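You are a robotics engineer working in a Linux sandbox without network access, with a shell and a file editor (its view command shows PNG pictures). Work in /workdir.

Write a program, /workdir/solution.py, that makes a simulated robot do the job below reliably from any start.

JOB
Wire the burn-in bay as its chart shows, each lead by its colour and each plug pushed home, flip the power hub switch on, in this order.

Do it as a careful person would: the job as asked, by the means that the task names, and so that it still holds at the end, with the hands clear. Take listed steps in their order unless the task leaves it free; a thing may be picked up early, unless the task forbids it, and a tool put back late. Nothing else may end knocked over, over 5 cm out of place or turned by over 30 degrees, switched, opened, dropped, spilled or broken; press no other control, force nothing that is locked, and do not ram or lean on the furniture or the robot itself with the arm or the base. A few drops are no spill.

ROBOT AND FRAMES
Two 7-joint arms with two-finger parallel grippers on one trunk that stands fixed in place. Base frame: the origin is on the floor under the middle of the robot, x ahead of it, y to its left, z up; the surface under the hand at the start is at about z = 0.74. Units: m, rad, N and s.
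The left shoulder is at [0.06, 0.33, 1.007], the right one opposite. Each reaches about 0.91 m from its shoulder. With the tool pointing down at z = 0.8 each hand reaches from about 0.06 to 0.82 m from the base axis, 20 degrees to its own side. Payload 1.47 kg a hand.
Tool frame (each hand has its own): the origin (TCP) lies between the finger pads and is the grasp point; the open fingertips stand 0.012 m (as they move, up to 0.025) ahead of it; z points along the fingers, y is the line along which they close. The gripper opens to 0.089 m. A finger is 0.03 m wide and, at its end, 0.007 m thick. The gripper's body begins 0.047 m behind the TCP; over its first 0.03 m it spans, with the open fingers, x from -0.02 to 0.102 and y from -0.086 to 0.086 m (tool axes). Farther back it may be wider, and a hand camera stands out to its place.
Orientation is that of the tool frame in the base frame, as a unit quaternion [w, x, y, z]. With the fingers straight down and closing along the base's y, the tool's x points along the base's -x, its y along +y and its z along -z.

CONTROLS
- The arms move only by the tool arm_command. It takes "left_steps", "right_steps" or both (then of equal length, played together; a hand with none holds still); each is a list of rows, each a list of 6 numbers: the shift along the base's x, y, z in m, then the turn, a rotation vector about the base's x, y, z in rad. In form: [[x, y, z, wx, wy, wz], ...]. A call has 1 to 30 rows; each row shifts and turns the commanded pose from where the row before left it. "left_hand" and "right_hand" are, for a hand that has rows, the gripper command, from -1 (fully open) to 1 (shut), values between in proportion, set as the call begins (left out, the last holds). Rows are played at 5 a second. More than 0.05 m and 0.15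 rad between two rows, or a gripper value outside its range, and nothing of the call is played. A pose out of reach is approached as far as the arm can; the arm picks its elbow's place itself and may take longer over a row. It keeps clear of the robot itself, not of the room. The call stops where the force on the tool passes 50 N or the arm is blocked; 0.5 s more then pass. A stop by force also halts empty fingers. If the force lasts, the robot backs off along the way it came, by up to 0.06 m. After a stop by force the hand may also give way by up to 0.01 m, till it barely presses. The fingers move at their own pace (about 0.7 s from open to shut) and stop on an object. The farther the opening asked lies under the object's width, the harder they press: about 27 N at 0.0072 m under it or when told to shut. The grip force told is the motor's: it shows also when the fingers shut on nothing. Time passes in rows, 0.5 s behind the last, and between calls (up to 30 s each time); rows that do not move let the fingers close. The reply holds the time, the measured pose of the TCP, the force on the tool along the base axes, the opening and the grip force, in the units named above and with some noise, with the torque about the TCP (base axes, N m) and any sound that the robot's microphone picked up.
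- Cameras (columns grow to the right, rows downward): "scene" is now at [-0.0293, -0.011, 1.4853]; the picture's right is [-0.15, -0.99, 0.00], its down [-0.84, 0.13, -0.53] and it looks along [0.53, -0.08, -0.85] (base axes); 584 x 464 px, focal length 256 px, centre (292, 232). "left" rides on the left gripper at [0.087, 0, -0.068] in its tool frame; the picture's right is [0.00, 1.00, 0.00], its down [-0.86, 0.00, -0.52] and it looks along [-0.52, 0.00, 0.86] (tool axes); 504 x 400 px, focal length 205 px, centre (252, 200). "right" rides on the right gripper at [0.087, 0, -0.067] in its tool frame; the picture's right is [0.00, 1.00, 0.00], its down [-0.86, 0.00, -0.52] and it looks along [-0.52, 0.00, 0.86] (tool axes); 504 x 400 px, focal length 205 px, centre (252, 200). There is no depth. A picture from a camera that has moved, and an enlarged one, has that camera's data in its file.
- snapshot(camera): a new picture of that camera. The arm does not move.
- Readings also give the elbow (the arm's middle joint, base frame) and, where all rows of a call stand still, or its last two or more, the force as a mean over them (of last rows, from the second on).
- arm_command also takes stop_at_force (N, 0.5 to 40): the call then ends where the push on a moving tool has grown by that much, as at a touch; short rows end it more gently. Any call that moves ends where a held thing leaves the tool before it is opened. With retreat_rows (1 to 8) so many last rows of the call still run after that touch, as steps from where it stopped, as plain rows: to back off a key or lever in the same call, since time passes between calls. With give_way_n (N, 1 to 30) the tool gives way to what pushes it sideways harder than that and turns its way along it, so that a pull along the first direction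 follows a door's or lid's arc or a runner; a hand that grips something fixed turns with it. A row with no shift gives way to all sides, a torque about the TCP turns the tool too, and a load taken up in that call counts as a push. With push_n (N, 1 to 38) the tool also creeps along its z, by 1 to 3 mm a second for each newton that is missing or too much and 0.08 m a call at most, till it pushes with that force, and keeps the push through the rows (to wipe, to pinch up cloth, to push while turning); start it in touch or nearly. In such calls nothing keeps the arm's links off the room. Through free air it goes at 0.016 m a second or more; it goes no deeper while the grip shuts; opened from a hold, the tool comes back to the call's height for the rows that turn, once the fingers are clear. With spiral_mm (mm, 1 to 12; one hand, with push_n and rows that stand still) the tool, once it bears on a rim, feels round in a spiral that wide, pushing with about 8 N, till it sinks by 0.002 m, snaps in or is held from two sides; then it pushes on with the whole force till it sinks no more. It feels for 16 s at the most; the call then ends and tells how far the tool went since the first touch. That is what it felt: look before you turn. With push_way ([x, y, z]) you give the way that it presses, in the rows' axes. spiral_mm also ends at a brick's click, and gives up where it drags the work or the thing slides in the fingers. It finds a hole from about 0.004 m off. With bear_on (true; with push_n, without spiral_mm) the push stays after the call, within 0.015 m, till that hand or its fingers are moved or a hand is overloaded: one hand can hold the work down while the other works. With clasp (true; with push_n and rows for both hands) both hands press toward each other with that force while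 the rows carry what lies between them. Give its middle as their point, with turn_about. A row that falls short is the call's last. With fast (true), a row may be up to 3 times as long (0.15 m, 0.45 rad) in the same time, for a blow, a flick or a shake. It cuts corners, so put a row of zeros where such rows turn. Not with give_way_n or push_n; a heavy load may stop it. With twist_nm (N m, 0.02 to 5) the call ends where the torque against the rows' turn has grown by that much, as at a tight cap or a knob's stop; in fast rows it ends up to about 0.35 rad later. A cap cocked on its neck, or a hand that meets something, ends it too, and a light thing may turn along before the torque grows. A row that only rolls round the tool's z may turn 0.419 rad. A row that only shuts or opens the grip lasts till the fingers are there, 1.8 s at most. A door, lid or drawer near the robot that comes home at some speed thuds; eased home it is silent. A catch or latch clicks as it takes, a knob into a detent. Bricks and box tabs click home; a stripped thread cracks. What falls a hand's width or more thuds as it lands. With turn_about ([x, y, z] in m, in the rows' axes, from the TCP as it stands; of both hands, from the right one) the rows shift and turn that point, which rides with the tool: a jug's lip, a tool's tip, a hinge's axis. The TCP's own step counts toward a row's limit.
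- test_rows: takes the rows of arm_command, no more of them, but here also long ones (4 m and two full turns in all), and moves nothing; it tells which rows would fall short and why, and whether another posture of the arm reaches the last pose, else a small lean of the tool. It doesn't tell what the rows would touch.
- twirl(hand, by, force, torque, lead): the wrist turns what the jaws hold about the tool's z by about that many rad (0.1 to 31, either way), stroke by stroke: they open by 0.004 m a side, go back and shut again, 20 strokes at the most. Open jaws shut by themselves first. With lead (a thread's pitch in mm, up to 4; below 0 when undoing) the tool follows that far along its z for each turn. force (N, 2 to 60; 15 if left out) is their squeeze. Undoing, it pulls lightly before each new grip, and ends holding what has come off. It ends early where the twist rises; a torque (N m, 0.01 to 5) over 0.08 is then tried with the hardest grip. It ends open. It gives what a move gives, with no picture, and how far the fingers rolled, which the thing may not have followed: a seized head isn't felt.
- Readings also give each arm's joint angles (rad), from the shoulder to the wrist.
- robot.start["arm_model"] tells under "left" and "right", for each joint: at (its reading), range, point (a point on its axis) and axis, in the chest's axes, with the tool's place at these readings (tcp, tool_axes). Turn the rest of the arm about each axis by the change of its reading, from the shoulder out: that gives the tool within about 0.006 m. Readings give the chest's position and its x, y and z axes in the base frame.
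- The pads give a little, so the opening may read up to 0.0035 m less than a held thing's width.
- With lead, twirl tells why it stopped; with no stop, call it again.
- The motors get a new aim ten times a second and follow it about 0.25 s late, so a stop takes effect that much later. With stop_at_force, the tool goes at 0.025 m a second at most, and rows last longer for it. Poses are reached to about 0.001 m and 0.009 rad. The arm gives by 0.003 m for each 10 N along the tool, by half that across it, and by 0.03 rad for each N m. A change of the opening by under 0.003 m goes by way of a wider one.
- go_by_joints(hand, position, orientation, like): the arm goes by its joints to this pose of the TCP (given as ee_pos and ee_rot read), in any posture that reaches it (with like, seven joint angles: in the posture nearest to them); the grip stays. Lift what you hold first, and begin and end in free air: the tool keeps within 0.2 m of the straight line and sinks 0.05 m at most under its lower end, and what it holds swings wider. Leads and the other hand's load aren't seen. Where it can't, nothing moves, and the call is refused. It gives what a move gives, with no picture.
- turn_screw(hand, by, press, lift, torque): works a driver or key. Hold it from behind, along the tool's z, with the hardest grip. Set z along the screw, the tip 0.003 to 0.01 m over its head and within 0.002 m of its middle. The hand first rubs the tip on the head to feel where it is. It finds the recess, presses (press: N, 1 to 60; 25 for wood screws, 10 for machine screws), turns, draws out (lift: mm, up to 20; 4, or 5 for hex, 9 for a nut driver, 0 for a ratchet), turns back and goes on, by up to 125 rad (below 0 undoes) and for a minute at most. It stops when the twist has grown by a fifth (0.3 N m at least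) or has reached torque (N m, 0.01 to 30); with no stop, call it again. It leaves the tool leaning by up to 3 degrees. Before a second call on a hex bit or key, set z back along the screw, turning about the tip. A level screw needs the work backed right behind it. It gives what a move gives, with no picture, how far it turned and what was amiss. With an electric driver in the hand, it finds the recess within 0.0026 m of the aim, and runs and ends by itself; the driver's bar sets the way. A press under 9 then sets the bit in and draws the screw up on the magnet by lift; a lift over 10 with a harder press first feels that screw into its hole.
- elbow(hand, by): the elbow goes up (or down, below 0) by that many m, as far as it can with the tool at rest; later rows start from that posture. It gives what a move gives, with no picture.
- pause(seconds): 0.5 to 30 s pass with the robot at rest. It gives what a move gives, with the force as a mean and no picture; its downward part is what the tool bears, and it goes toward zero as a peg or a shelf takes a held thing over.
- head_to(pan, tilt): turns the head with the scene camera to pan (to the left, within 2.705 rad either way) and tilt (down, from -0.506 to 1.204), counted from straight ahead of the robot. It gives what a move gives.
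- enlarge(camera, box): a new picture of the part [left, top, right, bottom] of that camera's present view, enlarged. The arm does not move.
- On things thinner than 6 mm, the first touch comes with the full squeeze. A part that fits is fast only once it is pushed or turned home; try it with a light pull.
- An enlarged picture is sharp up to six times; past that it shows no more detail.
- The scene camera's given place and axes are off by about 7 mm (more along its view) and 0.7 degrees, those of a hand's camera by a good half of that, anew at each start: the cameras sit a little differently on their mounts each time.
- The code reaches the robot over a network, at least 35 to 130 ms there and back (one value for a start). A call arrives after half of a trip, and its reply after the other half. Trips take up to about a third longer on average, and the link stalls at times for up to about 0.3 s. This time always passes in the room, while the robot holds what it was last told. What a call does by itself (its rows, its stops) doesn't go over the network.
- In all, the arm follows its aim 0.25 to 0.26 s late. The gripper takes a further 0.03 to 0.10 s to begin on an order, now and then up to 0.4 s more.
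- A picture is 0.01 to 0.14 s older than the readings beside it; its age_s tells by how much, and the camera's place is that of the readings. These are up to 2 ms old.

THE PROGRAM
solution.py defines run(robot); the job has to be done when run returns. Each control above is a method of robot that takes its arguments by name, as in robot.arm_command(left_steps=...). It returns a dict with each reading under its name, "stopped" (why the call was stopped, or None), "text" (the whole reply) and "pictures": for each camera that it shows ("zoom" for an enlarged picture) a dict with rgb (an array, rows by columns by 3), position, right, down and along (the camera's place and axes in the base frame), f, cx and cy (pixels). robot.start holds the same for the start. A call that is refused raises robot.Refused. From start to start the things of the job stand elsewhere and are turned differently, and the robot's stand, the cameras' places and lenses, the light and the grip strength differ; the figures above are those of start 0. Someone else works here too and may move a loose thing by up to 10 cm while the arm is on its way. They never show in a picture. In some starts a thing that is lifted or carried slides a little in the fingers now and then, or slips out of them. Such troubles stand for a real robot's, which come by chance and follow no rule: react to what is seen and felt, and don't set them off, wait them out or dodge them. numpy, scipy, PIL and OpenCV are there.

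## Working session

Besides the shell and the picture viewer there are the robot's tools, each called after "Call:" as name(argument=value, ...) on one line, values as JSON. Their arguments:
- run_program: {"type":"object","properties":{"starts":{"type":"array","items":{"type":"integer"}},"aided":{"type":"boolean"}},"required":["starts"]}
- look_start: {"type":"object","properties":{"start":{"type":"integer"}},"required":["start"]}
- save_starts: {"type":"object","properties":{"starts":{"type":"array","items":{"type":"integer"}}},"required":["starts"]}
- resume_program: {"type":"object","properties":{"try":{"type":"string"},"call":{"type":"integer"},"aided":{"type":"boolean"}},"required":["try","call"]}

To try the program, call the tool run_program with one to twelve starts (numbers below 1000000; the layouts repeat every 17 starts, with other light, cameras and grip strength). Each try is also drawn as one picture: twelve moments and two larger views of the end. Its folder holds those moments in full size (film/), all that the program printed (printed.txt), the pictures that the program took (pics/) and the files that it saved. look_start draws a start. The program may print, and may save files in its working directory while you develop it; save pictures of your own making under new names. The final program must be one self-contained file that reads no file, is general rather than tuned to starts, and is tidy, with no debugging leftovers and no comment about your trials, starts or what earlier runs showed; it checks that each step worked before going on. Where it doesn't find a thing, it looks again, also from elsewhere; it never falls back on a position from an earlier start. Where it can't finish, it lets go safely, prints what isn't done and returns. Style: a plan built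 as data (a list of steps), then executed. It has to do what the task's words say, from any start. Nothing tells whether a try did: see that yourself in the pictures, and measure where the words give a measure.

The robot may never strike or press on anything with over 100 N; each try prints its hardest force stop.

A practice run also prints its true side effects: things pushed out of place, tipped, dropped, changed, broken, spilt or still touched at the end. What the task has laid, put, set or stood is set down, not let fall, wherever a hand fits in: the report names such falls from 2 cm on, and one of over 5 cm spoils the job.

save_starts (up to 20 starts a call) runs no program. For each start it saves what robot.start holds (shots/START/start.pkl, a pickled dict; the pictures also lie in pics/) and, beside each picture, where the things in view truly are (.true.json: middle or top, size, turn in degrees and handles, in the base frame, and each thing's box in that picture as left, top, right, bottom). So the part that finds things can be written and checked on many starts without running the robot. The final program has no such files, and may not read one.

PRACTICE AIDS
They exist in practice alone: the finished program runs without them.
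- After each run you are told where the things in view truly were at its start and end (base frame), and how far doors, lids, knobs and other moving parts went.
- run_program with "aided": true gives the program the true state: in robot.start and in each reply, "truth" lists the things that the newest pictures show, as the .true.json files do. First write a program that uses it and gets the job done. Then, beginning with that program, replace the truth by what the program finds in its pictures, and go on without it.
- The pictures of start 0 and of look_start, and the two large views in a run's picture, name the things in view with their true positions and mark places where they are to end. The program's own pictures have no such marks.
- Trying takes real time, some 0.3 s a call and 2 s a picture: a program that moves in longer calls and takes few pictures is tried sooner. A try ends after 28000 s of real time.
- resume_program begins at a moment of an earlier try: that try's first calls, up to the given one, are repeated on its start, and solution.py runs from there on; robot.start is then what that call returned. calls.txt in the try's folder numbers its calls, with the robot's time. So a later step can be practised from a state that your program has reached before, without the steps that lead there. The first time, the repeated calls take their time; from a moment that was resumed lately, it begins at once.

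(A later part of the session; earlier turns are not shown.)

View /workdir/dev/g.png

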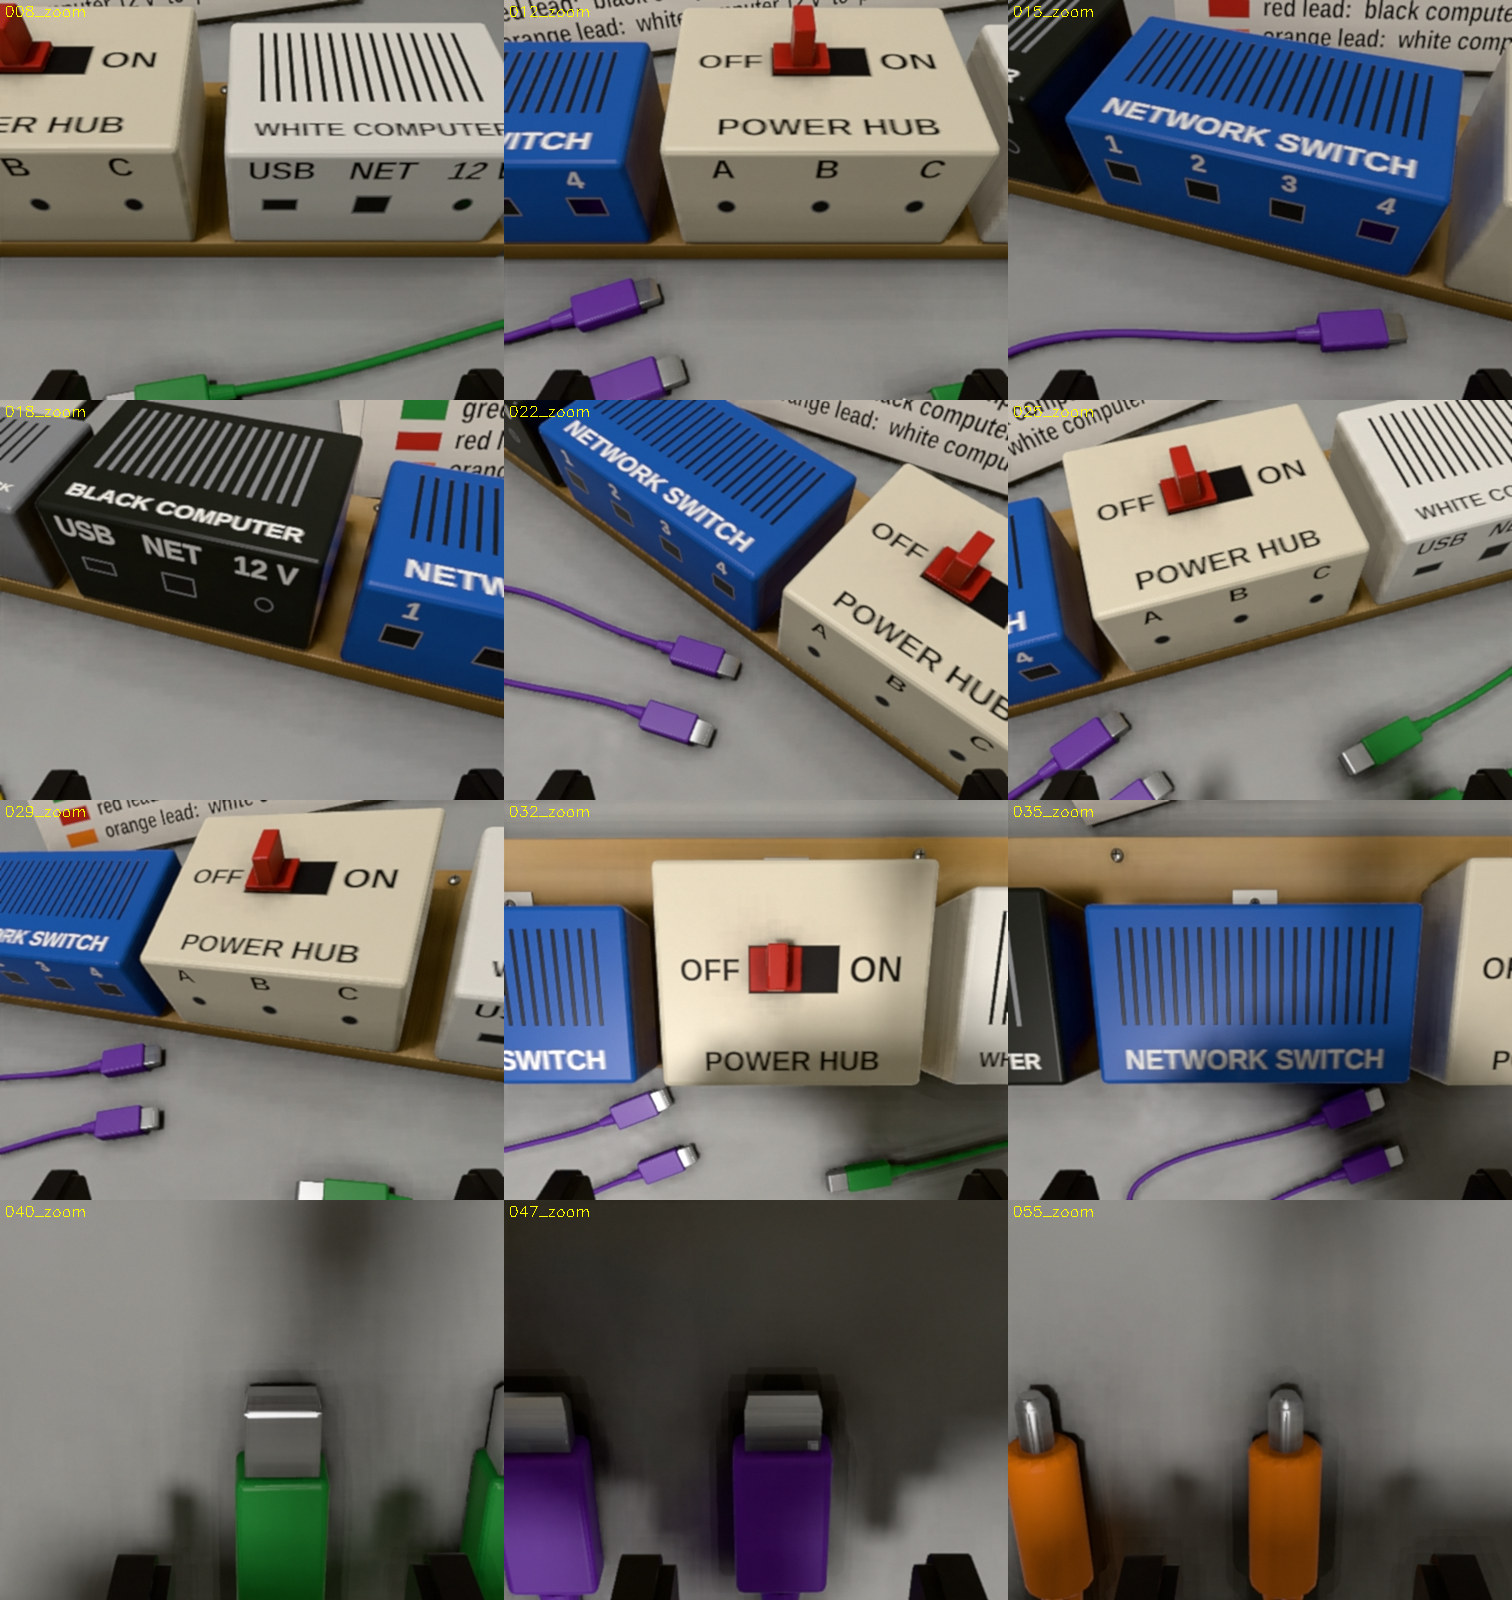

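```bash
cd /workdir; cat > dev/pic.py <<'E'
import json,cv2,numpy as np
np.set_printoptions(precision=4,suppress=True,linewidth=200)
def load(path):
    path=path[:-4] if path.endswith('.png') else path
    c=json.load(open(path+'.json'))
    for k in('position','right','down','along'): c[k]=np.array(c[k])
    c['rgb']=cv2.imread(path+'.png')[...,::-1].copy(); return c
def Rc(c): return np.array([c['right'],c['down'],c['along']])
def proj(c,P):
    q=(np.asarray(P)-c['position'])@Rc(c).T
    return q[...,:2]/q[...,2:]*c['f']+[c['cx'],c['cy']]
def ray(c,u,v):
    r=np.array([(u-c['cx'])/c['f'],(v-c['cy'])/c['f'],1])@Rc(c);return r/np.linalg.norm(r)
def tri(obs):
    A=np.zeros((3,3));b=np.zeros(3)
    for c,u,v in obs:
        r=ray(c,u,v);M=np.eye(3)-np.outer(r,r);A+=M;b+=M@c['position']
    return np.linalg.solve(A,b)
def rect(c,o,eu,ev,W,H):
    u,v=np.meshgrid(np.arange(W),np.arange(H))
    uv=proj(c,np.array(o)+u[...,None]*np.array(eu)+v[...,None]*np.array(ev)).astype(np.float32)
    return cv2.remap(c['rgb'],uv[...,0]-.5,uv[...,1]-.5,cv2.INTER_LINEAR)
E
cd dev; python3 - <<'E'
from pic import *
P='/workdir/runs/004_start0/pics/'
c={n:load(P+f'{n:03d}_zoom') for n in (8,12,15,18,22,25,29,32,35)}
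print(tri([(c[12],726-504,206),(c[22],813-504,651-400),(c[25],1162-1008,639-400),(c[29],199,1000-800)]))
print(tri([(c[12],820-504,206),(c[22],882-504,701-400),(c[25],1241-1008,619-400),(c[29],269,1010-800),(c[8],40,205)]))
C=tri([(c[12],914-504,206),(c[22],957-504,756-400),(c[25],1316-1008,598-400),(c[29],349,1020-800),(c[8],133,205)]);print(C)
rows=[rect(c[n],[C[0],0.26,0.815],[0,-1/3000,0],[0,0,-1/3000],1950,240) for n in (8,12,15,18)]
rows.append(rect(load(P+'017_right'),[C[0],0.26,0.815],[0,-1/3000,0],[0,0,-1/3000],1950,240))
cv2.imwrite('g.png',np.vstack(rows)[...,::-1])
E
```

```text
[ 0.5501 -0.1462  0.7818]
[ 0.5477 -0.1852  0.7849]
[ 0.5476 -0.2236  0.7853]
```

View /workdir/dev/g.png

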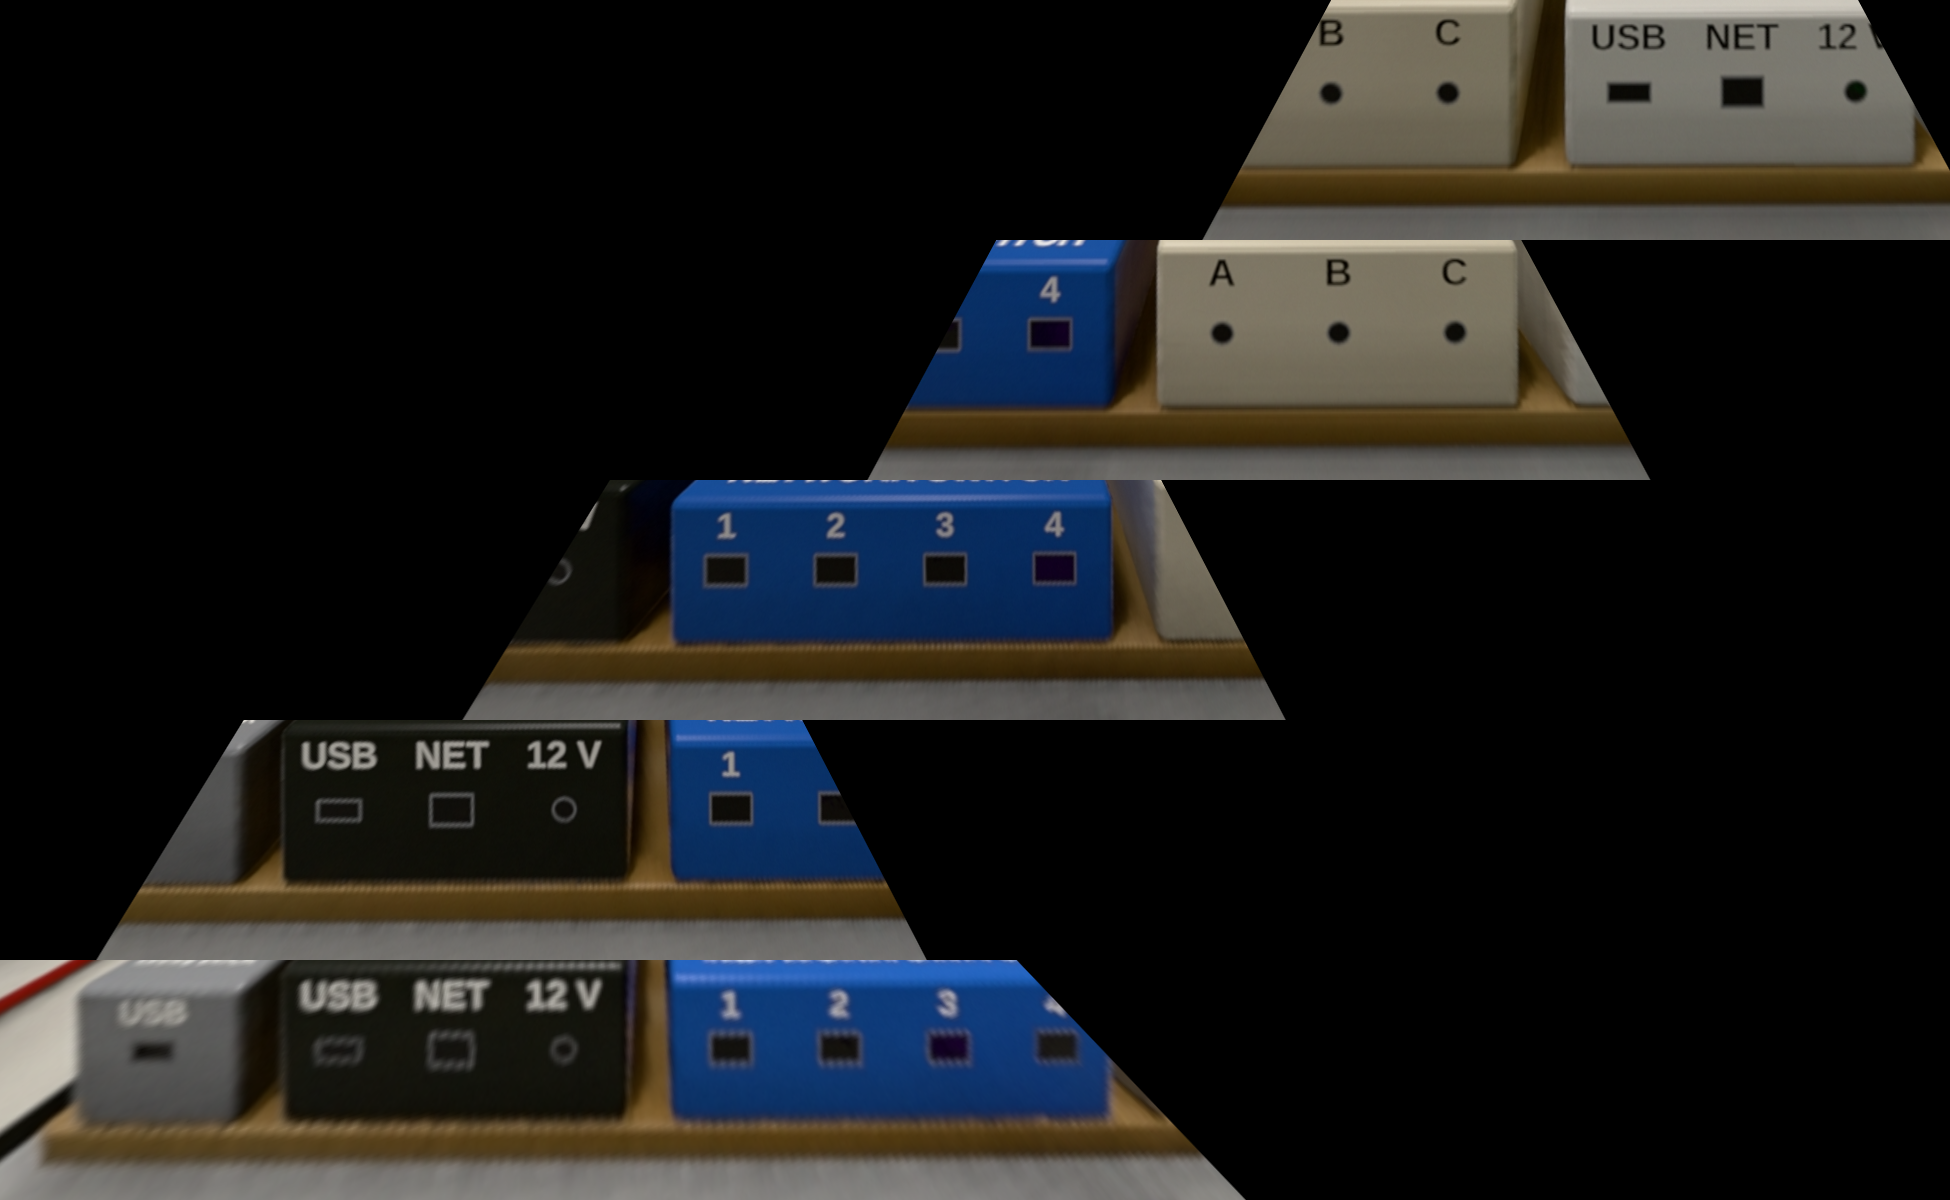

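```bash
cd /workdir/dev; cat > ba0.py <<'E'
from pic import *
from scipy.optimize import least_squares
from scipy.spatial.transform import Rotation as Rot
from scipy import ndimage as ni
import sys
P='/workdir/runs/004_start0/pics/'
names=[f'{n:03d}_zoom' for n in (8,12,15,18,22,25,29)]+[f'{n:03d}_right' for n in (7,11,14,17,21,24,28)]
cs=[load(P+n) for n in names]
ys=0.26-np.array([152,339,451,564,728,837,946,1054,1222,1338,1452,1628,1742,1856])/3000
kinds='u u n p n n n n p p p u n p'.split()
HALF={'u':(0.0072,0.0035),'n':(0.0072,0.0053),'p':(0.0038,0.0038)}
def corr(c,d,fs=1):
    c=dict(c);R=Rc(c).T
    c['position']=c['position']+R@d[:3];R=R@Rot.from_rotvec(d[3:6]).as_matrix()
    c['right'],c['down'],c['along']=R.T;c['f']=c['f']*fs;return c
def find(c,p,k,rad):
    S=1/4000;n=int((0.011+rad)/S)
    uv=proj(c,np.array(p)+np.array([[0,a,b] for a in(-.01,.01) for b in(-.007,.007)]))
    if uv.min()<2 or uv[:,0].max()>502 or uv[:,1].max()>398: return None
    im=rect(c,np.array(p)+[0,n*S,n*S],[0,-S,0],[0,0,-S],2*n+1,2*n+1).astype(np.float32).mean(2)
    g=cv2.GaussianBlur(im,(0,0),1.5);g=np.hypot(cv2.Sobel(g,-1,1,0),cv2.Sobel(g,-1,0,1))
    a,b=HALF[k];m=int(0.0095/S);m2=int(0.0075/S);u,v=np.meshgrid(np.arange(-m,m+1)*S,np.arange(-m2,m2+1)*S)
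    dist=np.hypot(u,v)-a if k=='p' else np.maximum(abs(u)-a,abs(v)-b)
    T=np.exp(-(dist/0.0009)**2).astype(np.float32)
    r=cv2.matchTemplate(g,T,cv2.TM_CCOEFF_NORMED);_,mx,_,(i,j)=cv2.minMaxLoc(r)
    if mx<0.6: return None
    x0=np.array([i+m,j+m2],float);w=dist<0.0018;uu=u[w]/S;vv=v[w]/S
    im=cv2.GaussianBlur(im,(0,0),1.0)
    f=lambda x:ni.map_coordinates(im,[x[1]+vv,x[0]+uu],order=1)-ni.map_coordinates(im,[x[1]-vv,x[0]-uu],order=1)-x[2]*uu-x[3]*vv
    x=least_squares(f,[*x0,0,0],diff_step=1e-3).x
    return proj(c,np.array(p)+[0,(n-x[0])*S,(n-x[1])*S]),mx
x=np.r_[np.zeros(6),0.5476,0.7845,0,1,ys]
for it in range(3):
    obs=[]
    for i,c in enumerate(cs):
        for k in range(14):
            r=find(corr(c,x[:6],x[9]),[x[6]+x[8]*x[10+k],x[10+k],x[7]],kinds[k],0.005 if it==0 else 0.002)
            if r: obs.append((i,k,r[0]))
    def res(x):
        cc=[corr(c,x[:6],x[9]) for c in cs]
        return np.concatenate([(proj(cc[i],[x[6]+x[8]*x[10+k],x[10+k],x[7]])-uv) for i,k,uv in obs]+[[(x[9]-1)*float(sys.argv[1])]])
    s=least_squares(res,x,loss='soft_l1',f_scale=0.3,x_scale='jac');x=s.x
    print(len(obs),np.median(abs(s.fun)),x[:10]);
print(x[10:],np.diff(x[10:]));
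print(np.sqrt(np.diag(np.linalg.inv(s.jac.T@s.jac)))[:12]*0.2*1000)
r=s.fun[:-1].reshape(-1,2)
for i in range(len(cs)):
    m=[j for j,o in enumerate(obs) if o[0]==i];print(names[i],[obs[j][1] for j in m],r[m].mean(0),r[m].std(0))
np.save('x0.npy',x)
E
python3 ba0.py 1; python3 ba0.py 1e5 | head -5
```

```text
42 0.05806538959421914 [-0.0046  0.0075  0.0062  0.0108 -0.0008  0.0012  0.5439  0.7768 -0.0014  1.0171]
42 0.06685710927004607 [-0.0045  0.0072  0.0066  0.0088 -0.0012  0.001   0.5439  0.7769 -0.0013  1.0137]
42 0.0679318374799891 [-0.0045  0.0072  0.0066  0.0088 -0.0012  0.001   0.5438  0.7769 -0.0013  1.0137]
[-149311.9859  -88001.4606  -21103.6577       0.0758  -24906.1661   37930.0415  -10613.3662      -0.0913      -0.143       -0.181       -0.2189      -0.278       -0.315       -0.352 ] [ 61310.5253  66897.8029  21103.7336 -24906.2419  62836.2076 -48543.4077  10613.2749     -0.0517     -0.0379     -0.038      -0.059      -0.037      -0.037 ]
42 0.06870994321974422 [-0.0045  0.0064  0.0086  0.0057 -0.0016  0.001   0.544   0.7772 -0.0014  1.    ]
41 0.06458024753237623 [-0.0044  0.0063  0.0085  0.0049 -0.0018  0.0009  0.544   0.7772 -0.0013  1.    ]
41 0.06417076006368916 [-0.0044  0.0063  0.0085  0.0049 -0.0018  0.0009  0.544   0.7772 -0.0013  1.    ]
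[ -82223.6369  343509.4437 -376831.2098       0.0759  227777.1525  226723.1669  625361.8439      -0.0913      -0.1429      -0.1809      -0.2189      -0.2779      -0.315       -0.352 ] [ 425733.0806 -720340.6535  376831.2857  227777.0766   -1053.9857  398638.677  -625361.9353      -0.0516      -0.038       -0.038       -0.059       -0.037       -0.037 ]Traceback (most recent call last):
  File "/workdir/dev/ba0.py", line 45, in <module>
    print(np.sqrt(np.diag(np.linalg.inv(s.jac.T@s.jac)))[:12]*0.2*1000)
                          ~~~~~~~~~~~~~^^^^^^^^^^^^^^^
    ainv = _umath_linalg.inv(a, signature=signature)
    raise LinAlgError("Singular matrix")
numpy.linalg.LinAlgError: Singular matrix
Traceback (most recent call last):
  File "/workdir/dev/ba0.py", line 45, in <module>
    print(np.sqrt(np.diag(np.linalg.inv(s.jac.T@s.jac)))[:12]*0.2*1000)
                          ~~~~~~~~~~~~~^^^^^^^^^^^^^^^
numpy.linalg.LinAlgError: Singular matrix
```

```bash
cd /workdir/dev; python3 - <<'E'
s=open('ba0.py').read()
a=s.index("    g=cv2.GaussianBlur(im,(0,0),1.5)");b=s.index("    x0=np.array([i+m")
s=s[:a]+'''    a,b=HALF[k];m=int(0.0105/S);m2=int(0.008/S);u,v=np.meshgrid(np.arange(-m,m+1)*S,np.arange(-m2,m2+1)*S)
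    dist=np.hypot(u,v)-a if k=='p' else np.maximum(abs(u)-a,abs(v)-b)
    T=np.stack([np.ones(dist.size),np.tanh(dist/0.0007).ravel(),np.exp(-(dist/0.0008)**2).ravel()],1)
    T=np.linalg.qr(T)[0].T.reshape(3,*dist.shape).astype(np.float32)
    r=sum(cv2.matchTemplate(im,t,cv2.TM_CCOEFF_NORMED)**2 for t in T[1:]);_,mx,_,(i,j)=cv2.minMaxLoc(r)
    if mx<0.6: return None
'''+s[b:]
s=s.replace("[[(x[9]-1)*float(sys.argv[1])]]","[(x[10:]-ys)*0.1,[(x[9]-1)*float(sys.argv[1])]]").replace("s.fun[:-1]","s.fun[:-15]")
s=s.replace("x=np.r_[np.zeros(6),0.5476,0.7845,0,1,ys]","ys=ys+0.004;x=np.r_[-0.0044,0.0063,0.0085,0.0049,-0.0018,0.0009,0.544,0.7772,0,1,ys]")
open('ba0.py','w').write(s)
E
python3 ba0.py 1; python3 ba0.py 1e5 | head -5
```

```text
93 0.0826544247642289 [-0.0047  0.0061  0.0089  0.0047 -0.0001  0.0017  0.5441  0.7772 -0.0011  0.9981]
93 0.08003405599245639 [-0.0047  0.0061  0.0089  0.0046 -0.0001  0.0017  0.5441  0.7772 -0.0011  0.9979]
93 0.08004612105293063 [-0.0047  0.0061  0.0089  0.0046 -0.0001  0.0017  0.5441  0.7772 -0.0011  0.9979]
[ 0.2107  0.1498  0.1128  0.0759  0.021  -0.015  -0.051  -0.087  -0.143  -0.181  -0.219  -0.2781 -0.315  -0.3522] [-0.0609 -0.0369 -0.037  -0.0549 -0.036  -0.036  -0.036  -0.056  -0.038  -0.038  -0.059  -0.037  -0.0371]
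[0.0959 0.275  0.3898 1.0458 0.4493 0.2868 0.0799 0.2    0.1975 2.7152 0.2193 0.1086]
008_zoom [9, 10, 11, 12, 13] [0.0489 0.1279] [0.0782 0.0468]
012_zoom [7, 8, 9, 10] [ 0.2253 -0.0363] [0.0994 0.0714]
015_zoom [4, 5, 6, 7] [-0.0476 -0.0314] [0.0178 0.0921]
018_zoom [1, 2, 3, 4] [-0.045   0.0767] [0.0452 0.0227]
022_zoom [4, 5, 6, 7, 8, 9, 10] [-0.008  -0.1697] [0.1115 0.0928]
025_zoom [8, 9, 10, 11] [-0.4221 -0.0919] [0.2383 0.0504]
029_zoom [6, 7, 8, 9, 10] [-0.1491  0.0759] [0.1097 0.0576]
007_right [7, 8, 9, 10, 11, 12, 13] [0.0724 0.1014] [0.1185 0.0392]
011_right [4, 5, 6, 7, 8, 9, 10, 11, 12] [ 0.1409 -0.0246] [0.0998 0.1006]
014_right [1, 2, 3, 4, 5, 6, 7, 8, 9] [-0.0214 -0.0172] [0.0949 0.0812]
017_right [0, 1, 2, 3, 4, 5, 6] [0.0979 0.0727] [0.0689 0.04  ]
021_right [1, 2, 3, 6, 7, 8, 9, 10, 11, 12] [ 0.0249 -0.0366] [0.1992 0.1511]
024_right [5, 6, 7, 8, 9, 10, 11, 12, 13] [-0.1091 -0.0592] [0.2847 0.1023]
028_right [1, 2, 3, 7, 8, 9, 10, 11, 12] [-0.1063  0.0005] [0.2219 0.2289]
93 0.08227759217675157 [-0.0047  0.0063  0.0086  0.0053 -0.0002  0.0016  0.5441  0.7771 -0.0011  1.    ]
93 0.0820717451248072 [-0.0046  0.0063  0.0086  0.0053 -0.0003  0.0016  0.5441  0.7771 -0.0011  1.    ]
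93 0.08339871692180623 [-0.0046  0.0063  0.0086  0.0053 -0.0003  0.0016  0.5441  0.7771 -0.0011  1.    ]
[ 0.2107  0.1498  0.1128  0.0759  0.021  -0.015  -0.051  -0.087  -0.143  -0.181  -0.219  -0.278  -0.315  -0.3521] [-0.0609 -0.0369 -0.037  -0.0549 -0.036  -0.036  -0.036  -0.056  -0.038  -0.038  -0.0591 -0.037  -0.0371]
[0.0909 0.1756 0.1717 0.5902 0.3912 0.2658 0.0745 0.1764 0.1975 0.002  0.2192 0.1088]
```

```bash
cd /workdir/dev
python3 - <<'E'
from pic import *
from scipy.spatial.transform import Rotation as Rot
x=np.load('x0.npy')
def corr(c,d,fs=1):
    c=dict(c);R=Rc(c).T
    c['position']=c['position']+R@d[:3];R=R@Rot.from_rotvec(d[3:6]).as_matrix()
    c['right'],c['down'],c['along']=R.T;c['f']=c['f']*fs;return c
P='/workdir/runs/004_start0/pics/'
S=1e-4;rows=[]
for ns,p,yaw,z in ((['040_zoom','039_right','025_zoom'],[0.434,-0.241],100,0.752),(['047_zoom','046_right','022_zoom'],[0.48,-0.102],-69,0.749),(['055_zoom','054_right','054_right'],[0.309,-0.118],93,0.746)):
    a=np.radians(yaw);e=np.array([np.cos(a),np.sin(a),0]);n=np.array([np.sin(a),-np.cos(a),0]);r=[]
    for nm in ns:
        if nm=='025_zoom': p=[0.473,-0.234]
        im=rect(corr(load(P+nm),x[:6]),np.array([*p,z])-e*0.033-n*0.015,e*S,n*S,660,300)
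        im=(255*(im/255)**0.6).astype(np.uint8)
        for k in range(30,660,50): cv2.line(im,(k,0),(k,30 if (k-330)%100==0 else 15),(255,255,0),1)
        for k in range(0,300,50): cv2.line(im,(0,k),(15,k),(255,255,0),1)
        r.append(im)
    rows.append(np.hstack(r))
cv2.imwrite('g.png',np.vstack(rows)[...,::-1])
E
```

```text
(no output)
```

View /workdir/dev/g.png

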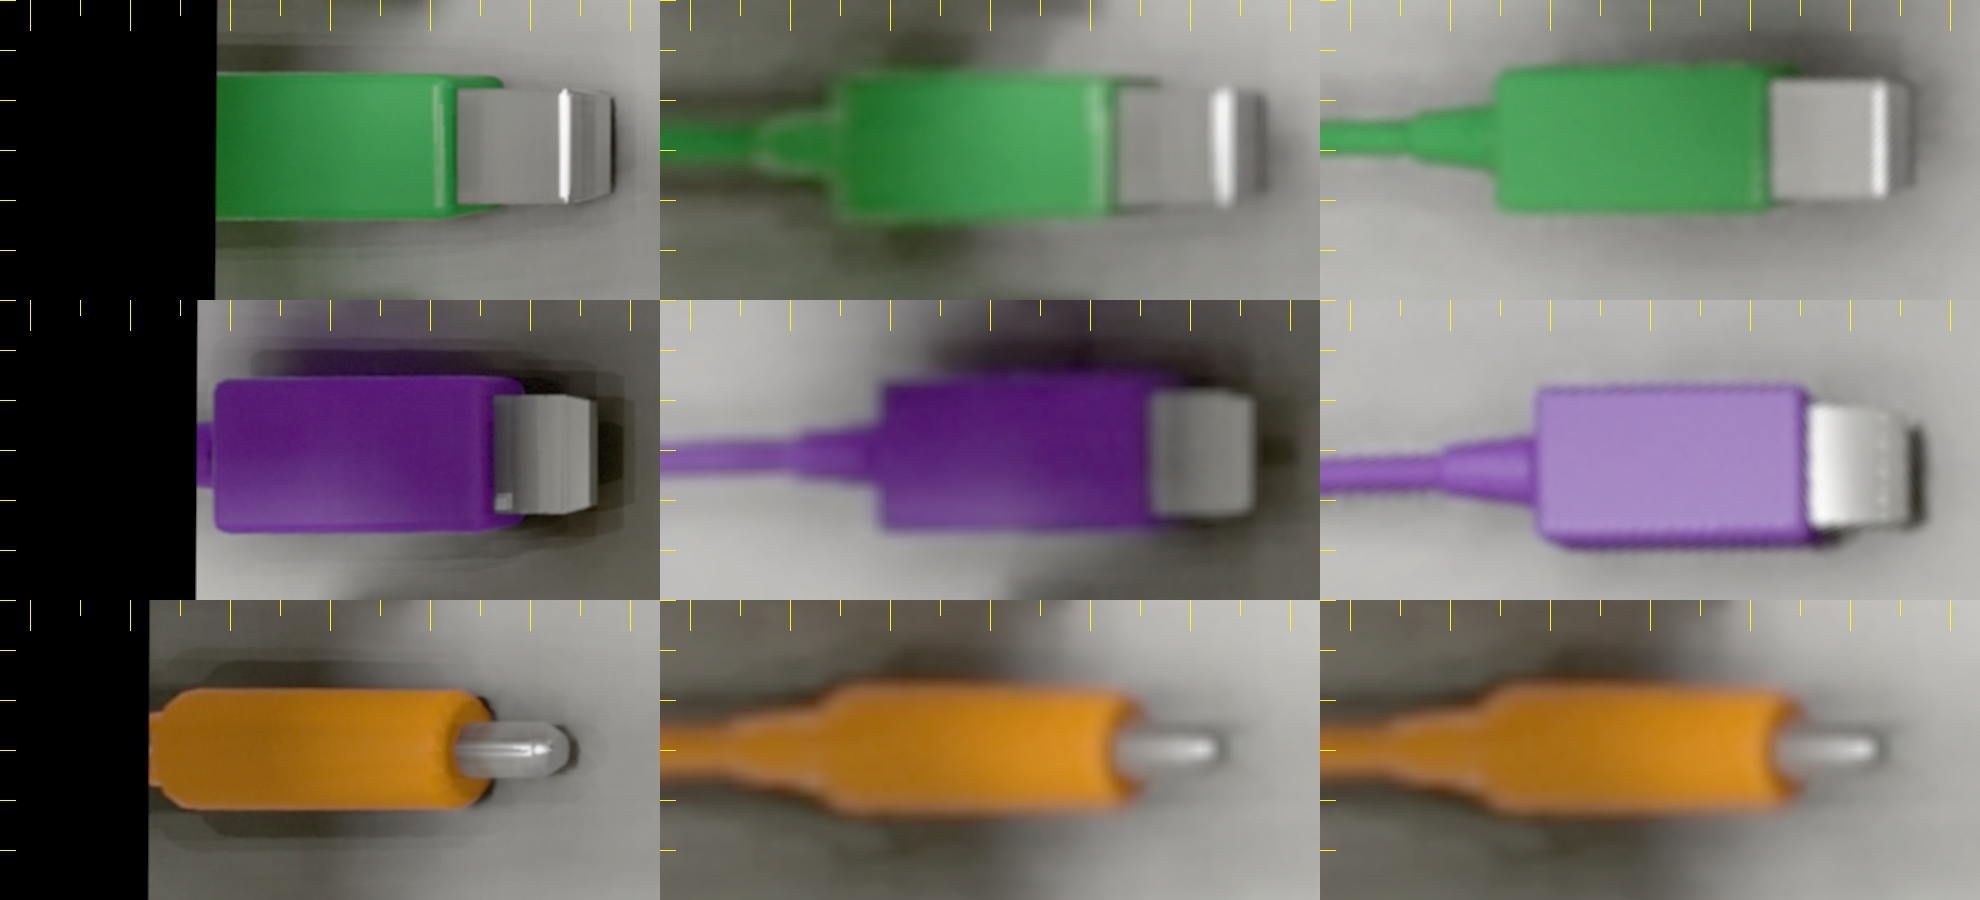

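```bash
cd /workdir
cat > dev/lib1.py <<'E'
import numpy as np, pickle, cv2, time
from scipy.spatial.transform import Rotation as Rot
from scipy.optimize import least_squares
np.set_printoptions(precision=4,suppress=True,linewidth=200)
def rotm(q): return Rot.from_quat([q[1],q[2],q[3],q[0]]).as_matrix()
def quat(R): return [float(v) for v in np.roll(Rot.from_matrix(R).as_quat(),1)]
FLIP=np.diag([1.,-1,-1])
def tool(a): return Rot.from_euler('ZYX',a).as_matrix()@FLIP
def wrap(a): return (a+np.pi)%(2*np.pi)-np.pi
class Arm:
    def __init__(s,b,h):
        s.b=b;s.h=h;s.m=b.robot.start['arm_model'][h] if 'arm_model' in b.robot.start else None
        s.a=np.zeros(3);s.sync()
    def get(s,k): return s.b.r[s.h+'_'+k]
    def sync(s):
        s.p=np.array(s.get('ee_pos'));a=Rot.from_matrix(rotm(s.get('ee_rot'))@FLIP).as_euler('ZYX');a[0]=s.a[0]+wrap(a[0]-s.a[0]);s.a=a
    def fk(s,q):
        m=s.m;R=np.eye(3);t=np.array([0,0,1.0072]);pts=[]
        for p,a,q0,qq in zip(m['point'],m['axis'],m['at'],q):
            p=np.array(p);pts.append(R@p+t);Ri=cv2.Rodrigues(np.array(a)*(qq-q0))[0]
            t=R@(p-Ri@p)+t;R=R@Ri
        return R@np.array(m['tcp'])+t,R@np.array(m['tool_axes']).T,pts[3]
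    def ik(s,p,a):
        rg=np.array(s.m['range']);R=tool(a);sg=1 if s.h=='right' else -1
        az=np.arctan2(p[1]+sg*0.33,p[0]-0.06)
        def f(q):
            P,RR,el=s.fk(q)
            return np.r_[P-p,0.3*cv2.Rodrigues(RR@R.T)[0].ravel(),0.002*q[2],0.1*max(0,-0.31-el[1])]
        r=least_squares(f,np.clip([sg*az,0.2,0,2,0,0.8,sg*wrap(az-a[0])],rg[:,0]+.01,rg[:,1]-.01),bounds=(rg[:,0],rg[:,1]))
        return r.x,np.linalg.norm(r.fun[:6])
    def show(s,tag=''):
        r=s.b.r;h=s.h
        extra=[l for l in r['text'].split('\n') if not l.startswith(('left_','right_','chest','head','time','left joints','right joints','stops so'))]
        print(tag,r['time'],h[0],r[h+'_ee_pos'],'F',r[h+'_wrist_force'],'T',r[h+'_torque'],'gap',r[h+'_finger_gap'],r[h+'_finger_force'],'el',r[h+'_elbow'][1],'j7',r[h+'_joint angles'][6],extra)
    def jump(s,p,a):
        q,e=s.ik(np.array(p),a)
        s.b.r=s.b.robot.go_by_joints(hand=s.h,position=[float(v) for v in p],orientation=quat(tool(a)),like=[float(v) for v in q])
        sg=1 if s.h=='right' else -1
        az=np.arctan2(p[1]+sg*0.33,p[0]-0.06)
        s.p=np.array(p,float);s.a=np.array(a,float);s.a[0]=az+wrap(a[0]-az);s.show(f'jump e={e:.4f}')
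    def go(s,p=None,a=None,gap=None,step=0.04,still=0,tag='go',**kw):
        p=s.p if p is None else np.array(p,float);a=s.a if a is None else np.array(a,float)
        n=int(max(np.linalg.norm(p-s.p)/step,np.linalg.norm(a-s.a)/0.12))+1
        Rs=[tool(s.a+(a-s.a)*i/n) for i in range(n+1)]
        rows=[[float(v) for v in np.r_[(p-s.p)/n,Rot.from_matrix(Rs[i+1]@Rs[i].T).as_rotvec()]] for i in range(n)]+[[0]*6]*still
        if gap is not None: kw[s.h+'_hand']=1-2*gap/0.089
        s.b.r=s.b.robot.arm_command(**{s.h+'_steps':rows},**kw)
        s.p,s.a=p,a
        if s.b.r['stopped'] or 'push_n' in kw: s.sync()
        s.show(tag)
class B:
    def __init__(s,robot):
        s.robot=robot; s.r=robot.start; s.arm={h:Arm(s,h) for h in('left','right')}
    def snap(s,h,box=None):
        s.r=s.robot.snapshot(camera=h) if box is None else s.robot.enlarge(camera=h,box=box)
        return s.r['pictures'][h if box is None else 'zoom']
E
cat dev/lib1.py > solution.py; cat >> solution.py <<'E'
PY=[.392,.331,.294,.257,.202,.166,.130,.094,.038,0,-.038,-.097,-.134,-.171]
K={'purple':(0.009,0.009),'yellow':(0.013,0.012),'green':(0.013,0.012),'red':(0.010,0.012),'orange':(0.010,0.012)}
PARK={'left':[0.40,0.36,1.05],'right':[0.45,-0.33,1.1]}
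def run(robot):
    b=B(robot)
    sw=[t for t in robot.start['truth'] if 'switch' in t['name']][0]['centre']
    fx,y0=sw[0]-0.053,sw[1]-0.009
    for h in PARK: b.arm[h].jump(PARK[h],[0,0,0])
    for col,port,far in [('purple',0,1),('purple',1,1),('green',12,1),('green',6,1),('yellow',2,1),('yellow',4,1),('orange',13,1),('orange',10,1),('red',3,1),('red',8,1)]:
        b.snap('scene',[175,150,425,350])
        pl=[t for t in b.r['truth'] if t['name']==col+' plug']
        print('=====',col,port,[(t['centre'],t.get('yaw'),t.get('tilt'),t['foot_top_z']) for t in pl])
        pl=[t for t in pl if t['centre'][2]<0.765]
        t=max(pl,key=lambda t:t['centre'][0])
        tip,H=K[col];yaw=wrap(np.radians(t['yaw']+90));e=np.array([np.cos(yaw),np.sin(yaw),0])
        sh=np.array(t['centre'])+e*((0.038+tip)/2-tip)
        g=sh-e*0.0185;g[2]=0.7668
        A=b.arm['left' if port<5 else 'right']
        A.go(gap=0.032)
        A.jump(g+[0,0,0.09],[yaw,0,0])
        A.go(g+[0,0,0.03],still=2); b.snap(A.h,[168,120,336,280])
        A.go(g,step=0.01,still=1)
        A.go(gap=0,tag='shut')
        dz=A.get('ee_pos')[2]-(0.74+H/2)
        A.go(g+[0,0,0.05])
        home=np.array([fx-0.0185,y0+PY[port],0.777+dz])
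        A.go(home+[-tip-0.025,0,0.025],[0,0,0])
        A.go(home+[-tip-0.025,0,0],still=3); b.snap(A.h,[189,150,315,290])
        print('home',home)
        A.go(home+[-tip-0.004,0,0],still=1)
        A.go(home+[0.003,0,0],step=0.002,stop_at_force=6,tag='touch')
        print('short by',home[0]-A.get('ee_pos')[0])
        A.go(still=5,push_n=18,push_way=[1,0,0],spiral_mm=4,tag='spiral')
        print('short by',home[0]-A.get('ee_pos')[0])
        A.go(gap=0.024,still=2,tag='open')
        A.go(A.p+[0,0,0.05],still=2);b.snap(A.h,[168,120,336,280])
        A.go(A.p+[-0.02,0,0.06])
        A.jump(PARK[A.h],[0,0,0])
    b.snap('scene',[175,150,425,350])
E
```

```text
(no output)
```

Call:
run_program(starts=[0], aided=true)

```text
start 0: the program ran to its end; ended at 289 s after 193 calls; force stops 2, the hardest at 50 N; side effects: none; picture: runs/005_start0/film.png
truly, at the start (base frame, m): purple usb lead middle [0.465, -0.007, 0.742]; purple plug middle [0.48, -0.102, 0.744], turned -159.0 degrees; purple plug middle [0.517, -0.088, 0.744], turned -159.0 degrees; yellow network lead middle [0.414, 0.165, 0.743]; yellow plug middle [0.327, 0.085, 0.746], turned 142.0 degrees; yellow plug middle [0.359, 0.061, 0.746], turned 142.0 degrees; green network lead middle [0.479, -0.382, 0.743]; green plug middle [0.434, -0.241, 0.746], turned 10.0 degrees; green plug middle [0.473, -0.234, 0.746], turned 10.0 degrees; red power lead middle [0.227, 0.099, 0.742]; red plug middle [0.243, -0.036, 0.746], turned -165.0 degrees; red plug middle [0.282, -0.025, 0.746], turned -165.0 degrees; orange power lead middle [0.294, -0.233, 0.743]; orange plug middle [0.269, -0.12, 0.746], turned 3.0 degrees; orange plug middle [0.309, -0.118, 0.746], turned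 3.0 degrees; power hub switch middle [0.597, -0.172, 0.813], slid to 0.0 (shut 0.0, open 0.016)
truly, at the end (base frame, m): purple usb lead middle [0.465, -0.007, 0.742]; purple plug middle [0.48, -0.102, 0.744], turned -159.0 degrees; purple plug middle [0.517, -0.088, 0.744], turned -159.0 degrees; yellow network lead middle [0.419, 0.07, 0.761]; yellow plug middle [0.532, 0.022, 0.778], turned -90.0 degrees; yellow plug middle [0.532, 0.114, 0.778], turned -90.0 degrees; green network lead middle [0.402, -0.191, 0.756]; green plug middle [0.532, -0.051, 0.778], turned -88.0 degrees; green plug middle [0.532, -0.314, 0.778], turned -90.0 degrees; red power lead middle [0.407, -0.03, 0.76]; red plug middle [0.531, -0.142, 0.778], turned -91.0 degrees; red plug middle [0.531, 0.077, 0.778], turned -90.0 degrees; orange power lead middle [0.42, -0.286, 0.761]; orange plug middle [0.531, -0.218, 0.778], turned -90.0 degrees; orange plug middle [0.531, -0.351, 0.778], turned -90.0 degrees; power hub switch middle [0.597, -0.172, 0.813], slid to 0.0 (shut 0.0, open 0.016)
truly, parts that move: power hub switch slides from 0 (shut) to 16 (open) mm: 0 at the start, 0 to 0 on the way, 0 at the end
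0 el 0.2508 j7 0.436 []
jump e=0.0000 263.2 l [0.4001, 0.3602, 1.0498] F [0.6, 0.9, 0.8] T [0.01, 0.0, 0.0] gap 0.0237 0.2 el 0.3218 j7 -0.096 []
===== red 8 [([0.243, -0.041, 0.746], 171.0, 90, [0.74, 0.752]), ([0.531, 0.077, 0.778], -90.0, 89, [0.772, 0.785])]
go 264.3 r [0.4498, -0.3298, 1.1002] F [-1.0, 0.1, 0.7] T [-0.02, 0.0, 0.02] gap 0.0315 0.1 el -0.31 j7 -0.056 []
jump e=0.0000 268.0 r [0.2433, -0.0363, 0.8569] F [0.5, 0.0, 0.3] T [0.02, -0.02, -0.03] gap 0.0315 0.0 el -0.3121 j7 2.522 []
go 269.3 r [0.2431, -0.0382, 0.7947] F [0.2, -0.3, -1.1] T [-0.01, 0.0, 0.01] gap 0.0315 0.1 el -0.2883 j7 2.644 []
go 271.0 r [0.2439, -0.0358, 0.7664] F [0.5, 0.2, -1.6] T [-0.03, -0.01, 0.0] gap 0.0315 0.0 el -0.2821 j7 2.819 []
shut 272.1 r [0.2439, -0.0359, 0.7663] F [0.3, -0.9, -0.4] T [0.01, -0.02, 0.01] gap 0.0121 26.6 el -0.2821 j7 2.819 []
go 273.1 r [0.2439, -0.0364, 0.817] F [0.1, 0.1, 0.1] T [-0.01, -0.02, -0.02] gap 0.0121 26.7 el -0.297 j7 2.573 []
go 276.6 r [0.4909, -0.1444, 0.8219] F [-0.7, -0.1, -0.8] T [0.0, -0.05, 0.01] gap 0.0121 26.7 el -0.3104 j7 0.524 []
go 278.0 r [0.4905, -0.1436, 0.7975] F [0.2, -0.2, 0.1] T [0.0, -0.01, 0.01] gap 0.0121 26.7 el -0.3104 j7 0.56 []
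home [ 0.5255 -0.143   0.7973]
go 279.0 r [0.5114, -0.1439, 0.7972] F [0.4, 0.1, -0.6] T [-0.03, 0.0, 0.05] gap 0.0121 27.3 el -0.3119 j7 0.553 []
touch 280.7 r [0.5188, -0.1421, 0.7979] F [0.6, 2.6, -1.3] T [0.07, 0.03, 0.04] gap 0.0115 26.9 el -0.3135 j7 0.55 ["stopped in row 6 (right hand): the force on the tool changed by as much as was asked; the commanded pose now lies on the row's line, as far along as the tool got"]
short by 0.006699999999999928
spiral 284.1 r [0.5263, -0.1413, 0.7988] F [-1.2, 0.8, -1.4] T [0.0, -0.01, 0.01] gap 0.0115 27.4 el -0.3119 j7 0.56 ['the right tool went since the first touch: [0.0064, 0.0008, 0.0008]', 'heard: snap', 'stopped in row 6 (right hand): it sank and bears again, or is held from two sides; the commanded pose is now the measured one']
short by -0.0008000000000000229
open 285.5 r [0.5263, -0.1413, 0.7988] F [0.1, 0.1, 0.1] T [-0.02, -0.02, 0.02] gap 0.0244 0.0 el -0.3119 j7 0.56 []
go 286.8 r [0.5277, -0.1403, 0.8485] F [0.1, 0.2, 0.3] T [-0.01, 0.0, -0.02] gap 0.0244 0.0 el -0.3133 j7 0.517 []
go 287.8 r [0.5057, -0.141, 0.9077] F [-0.2, 0.1, -0.3] T [0.01, -0.01, 0.01] gap 0.0244 0.0 el -0.3103 j7 0.475 []
jump e=0.0000 289.3 r [0.45, -0.3308, 1.1005] F [0.2, -0.4, 1.2] T [0.03, 0.01, 0.0] gap 0.0244 0.1 el -0.3103 j7 -0.054 []
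```

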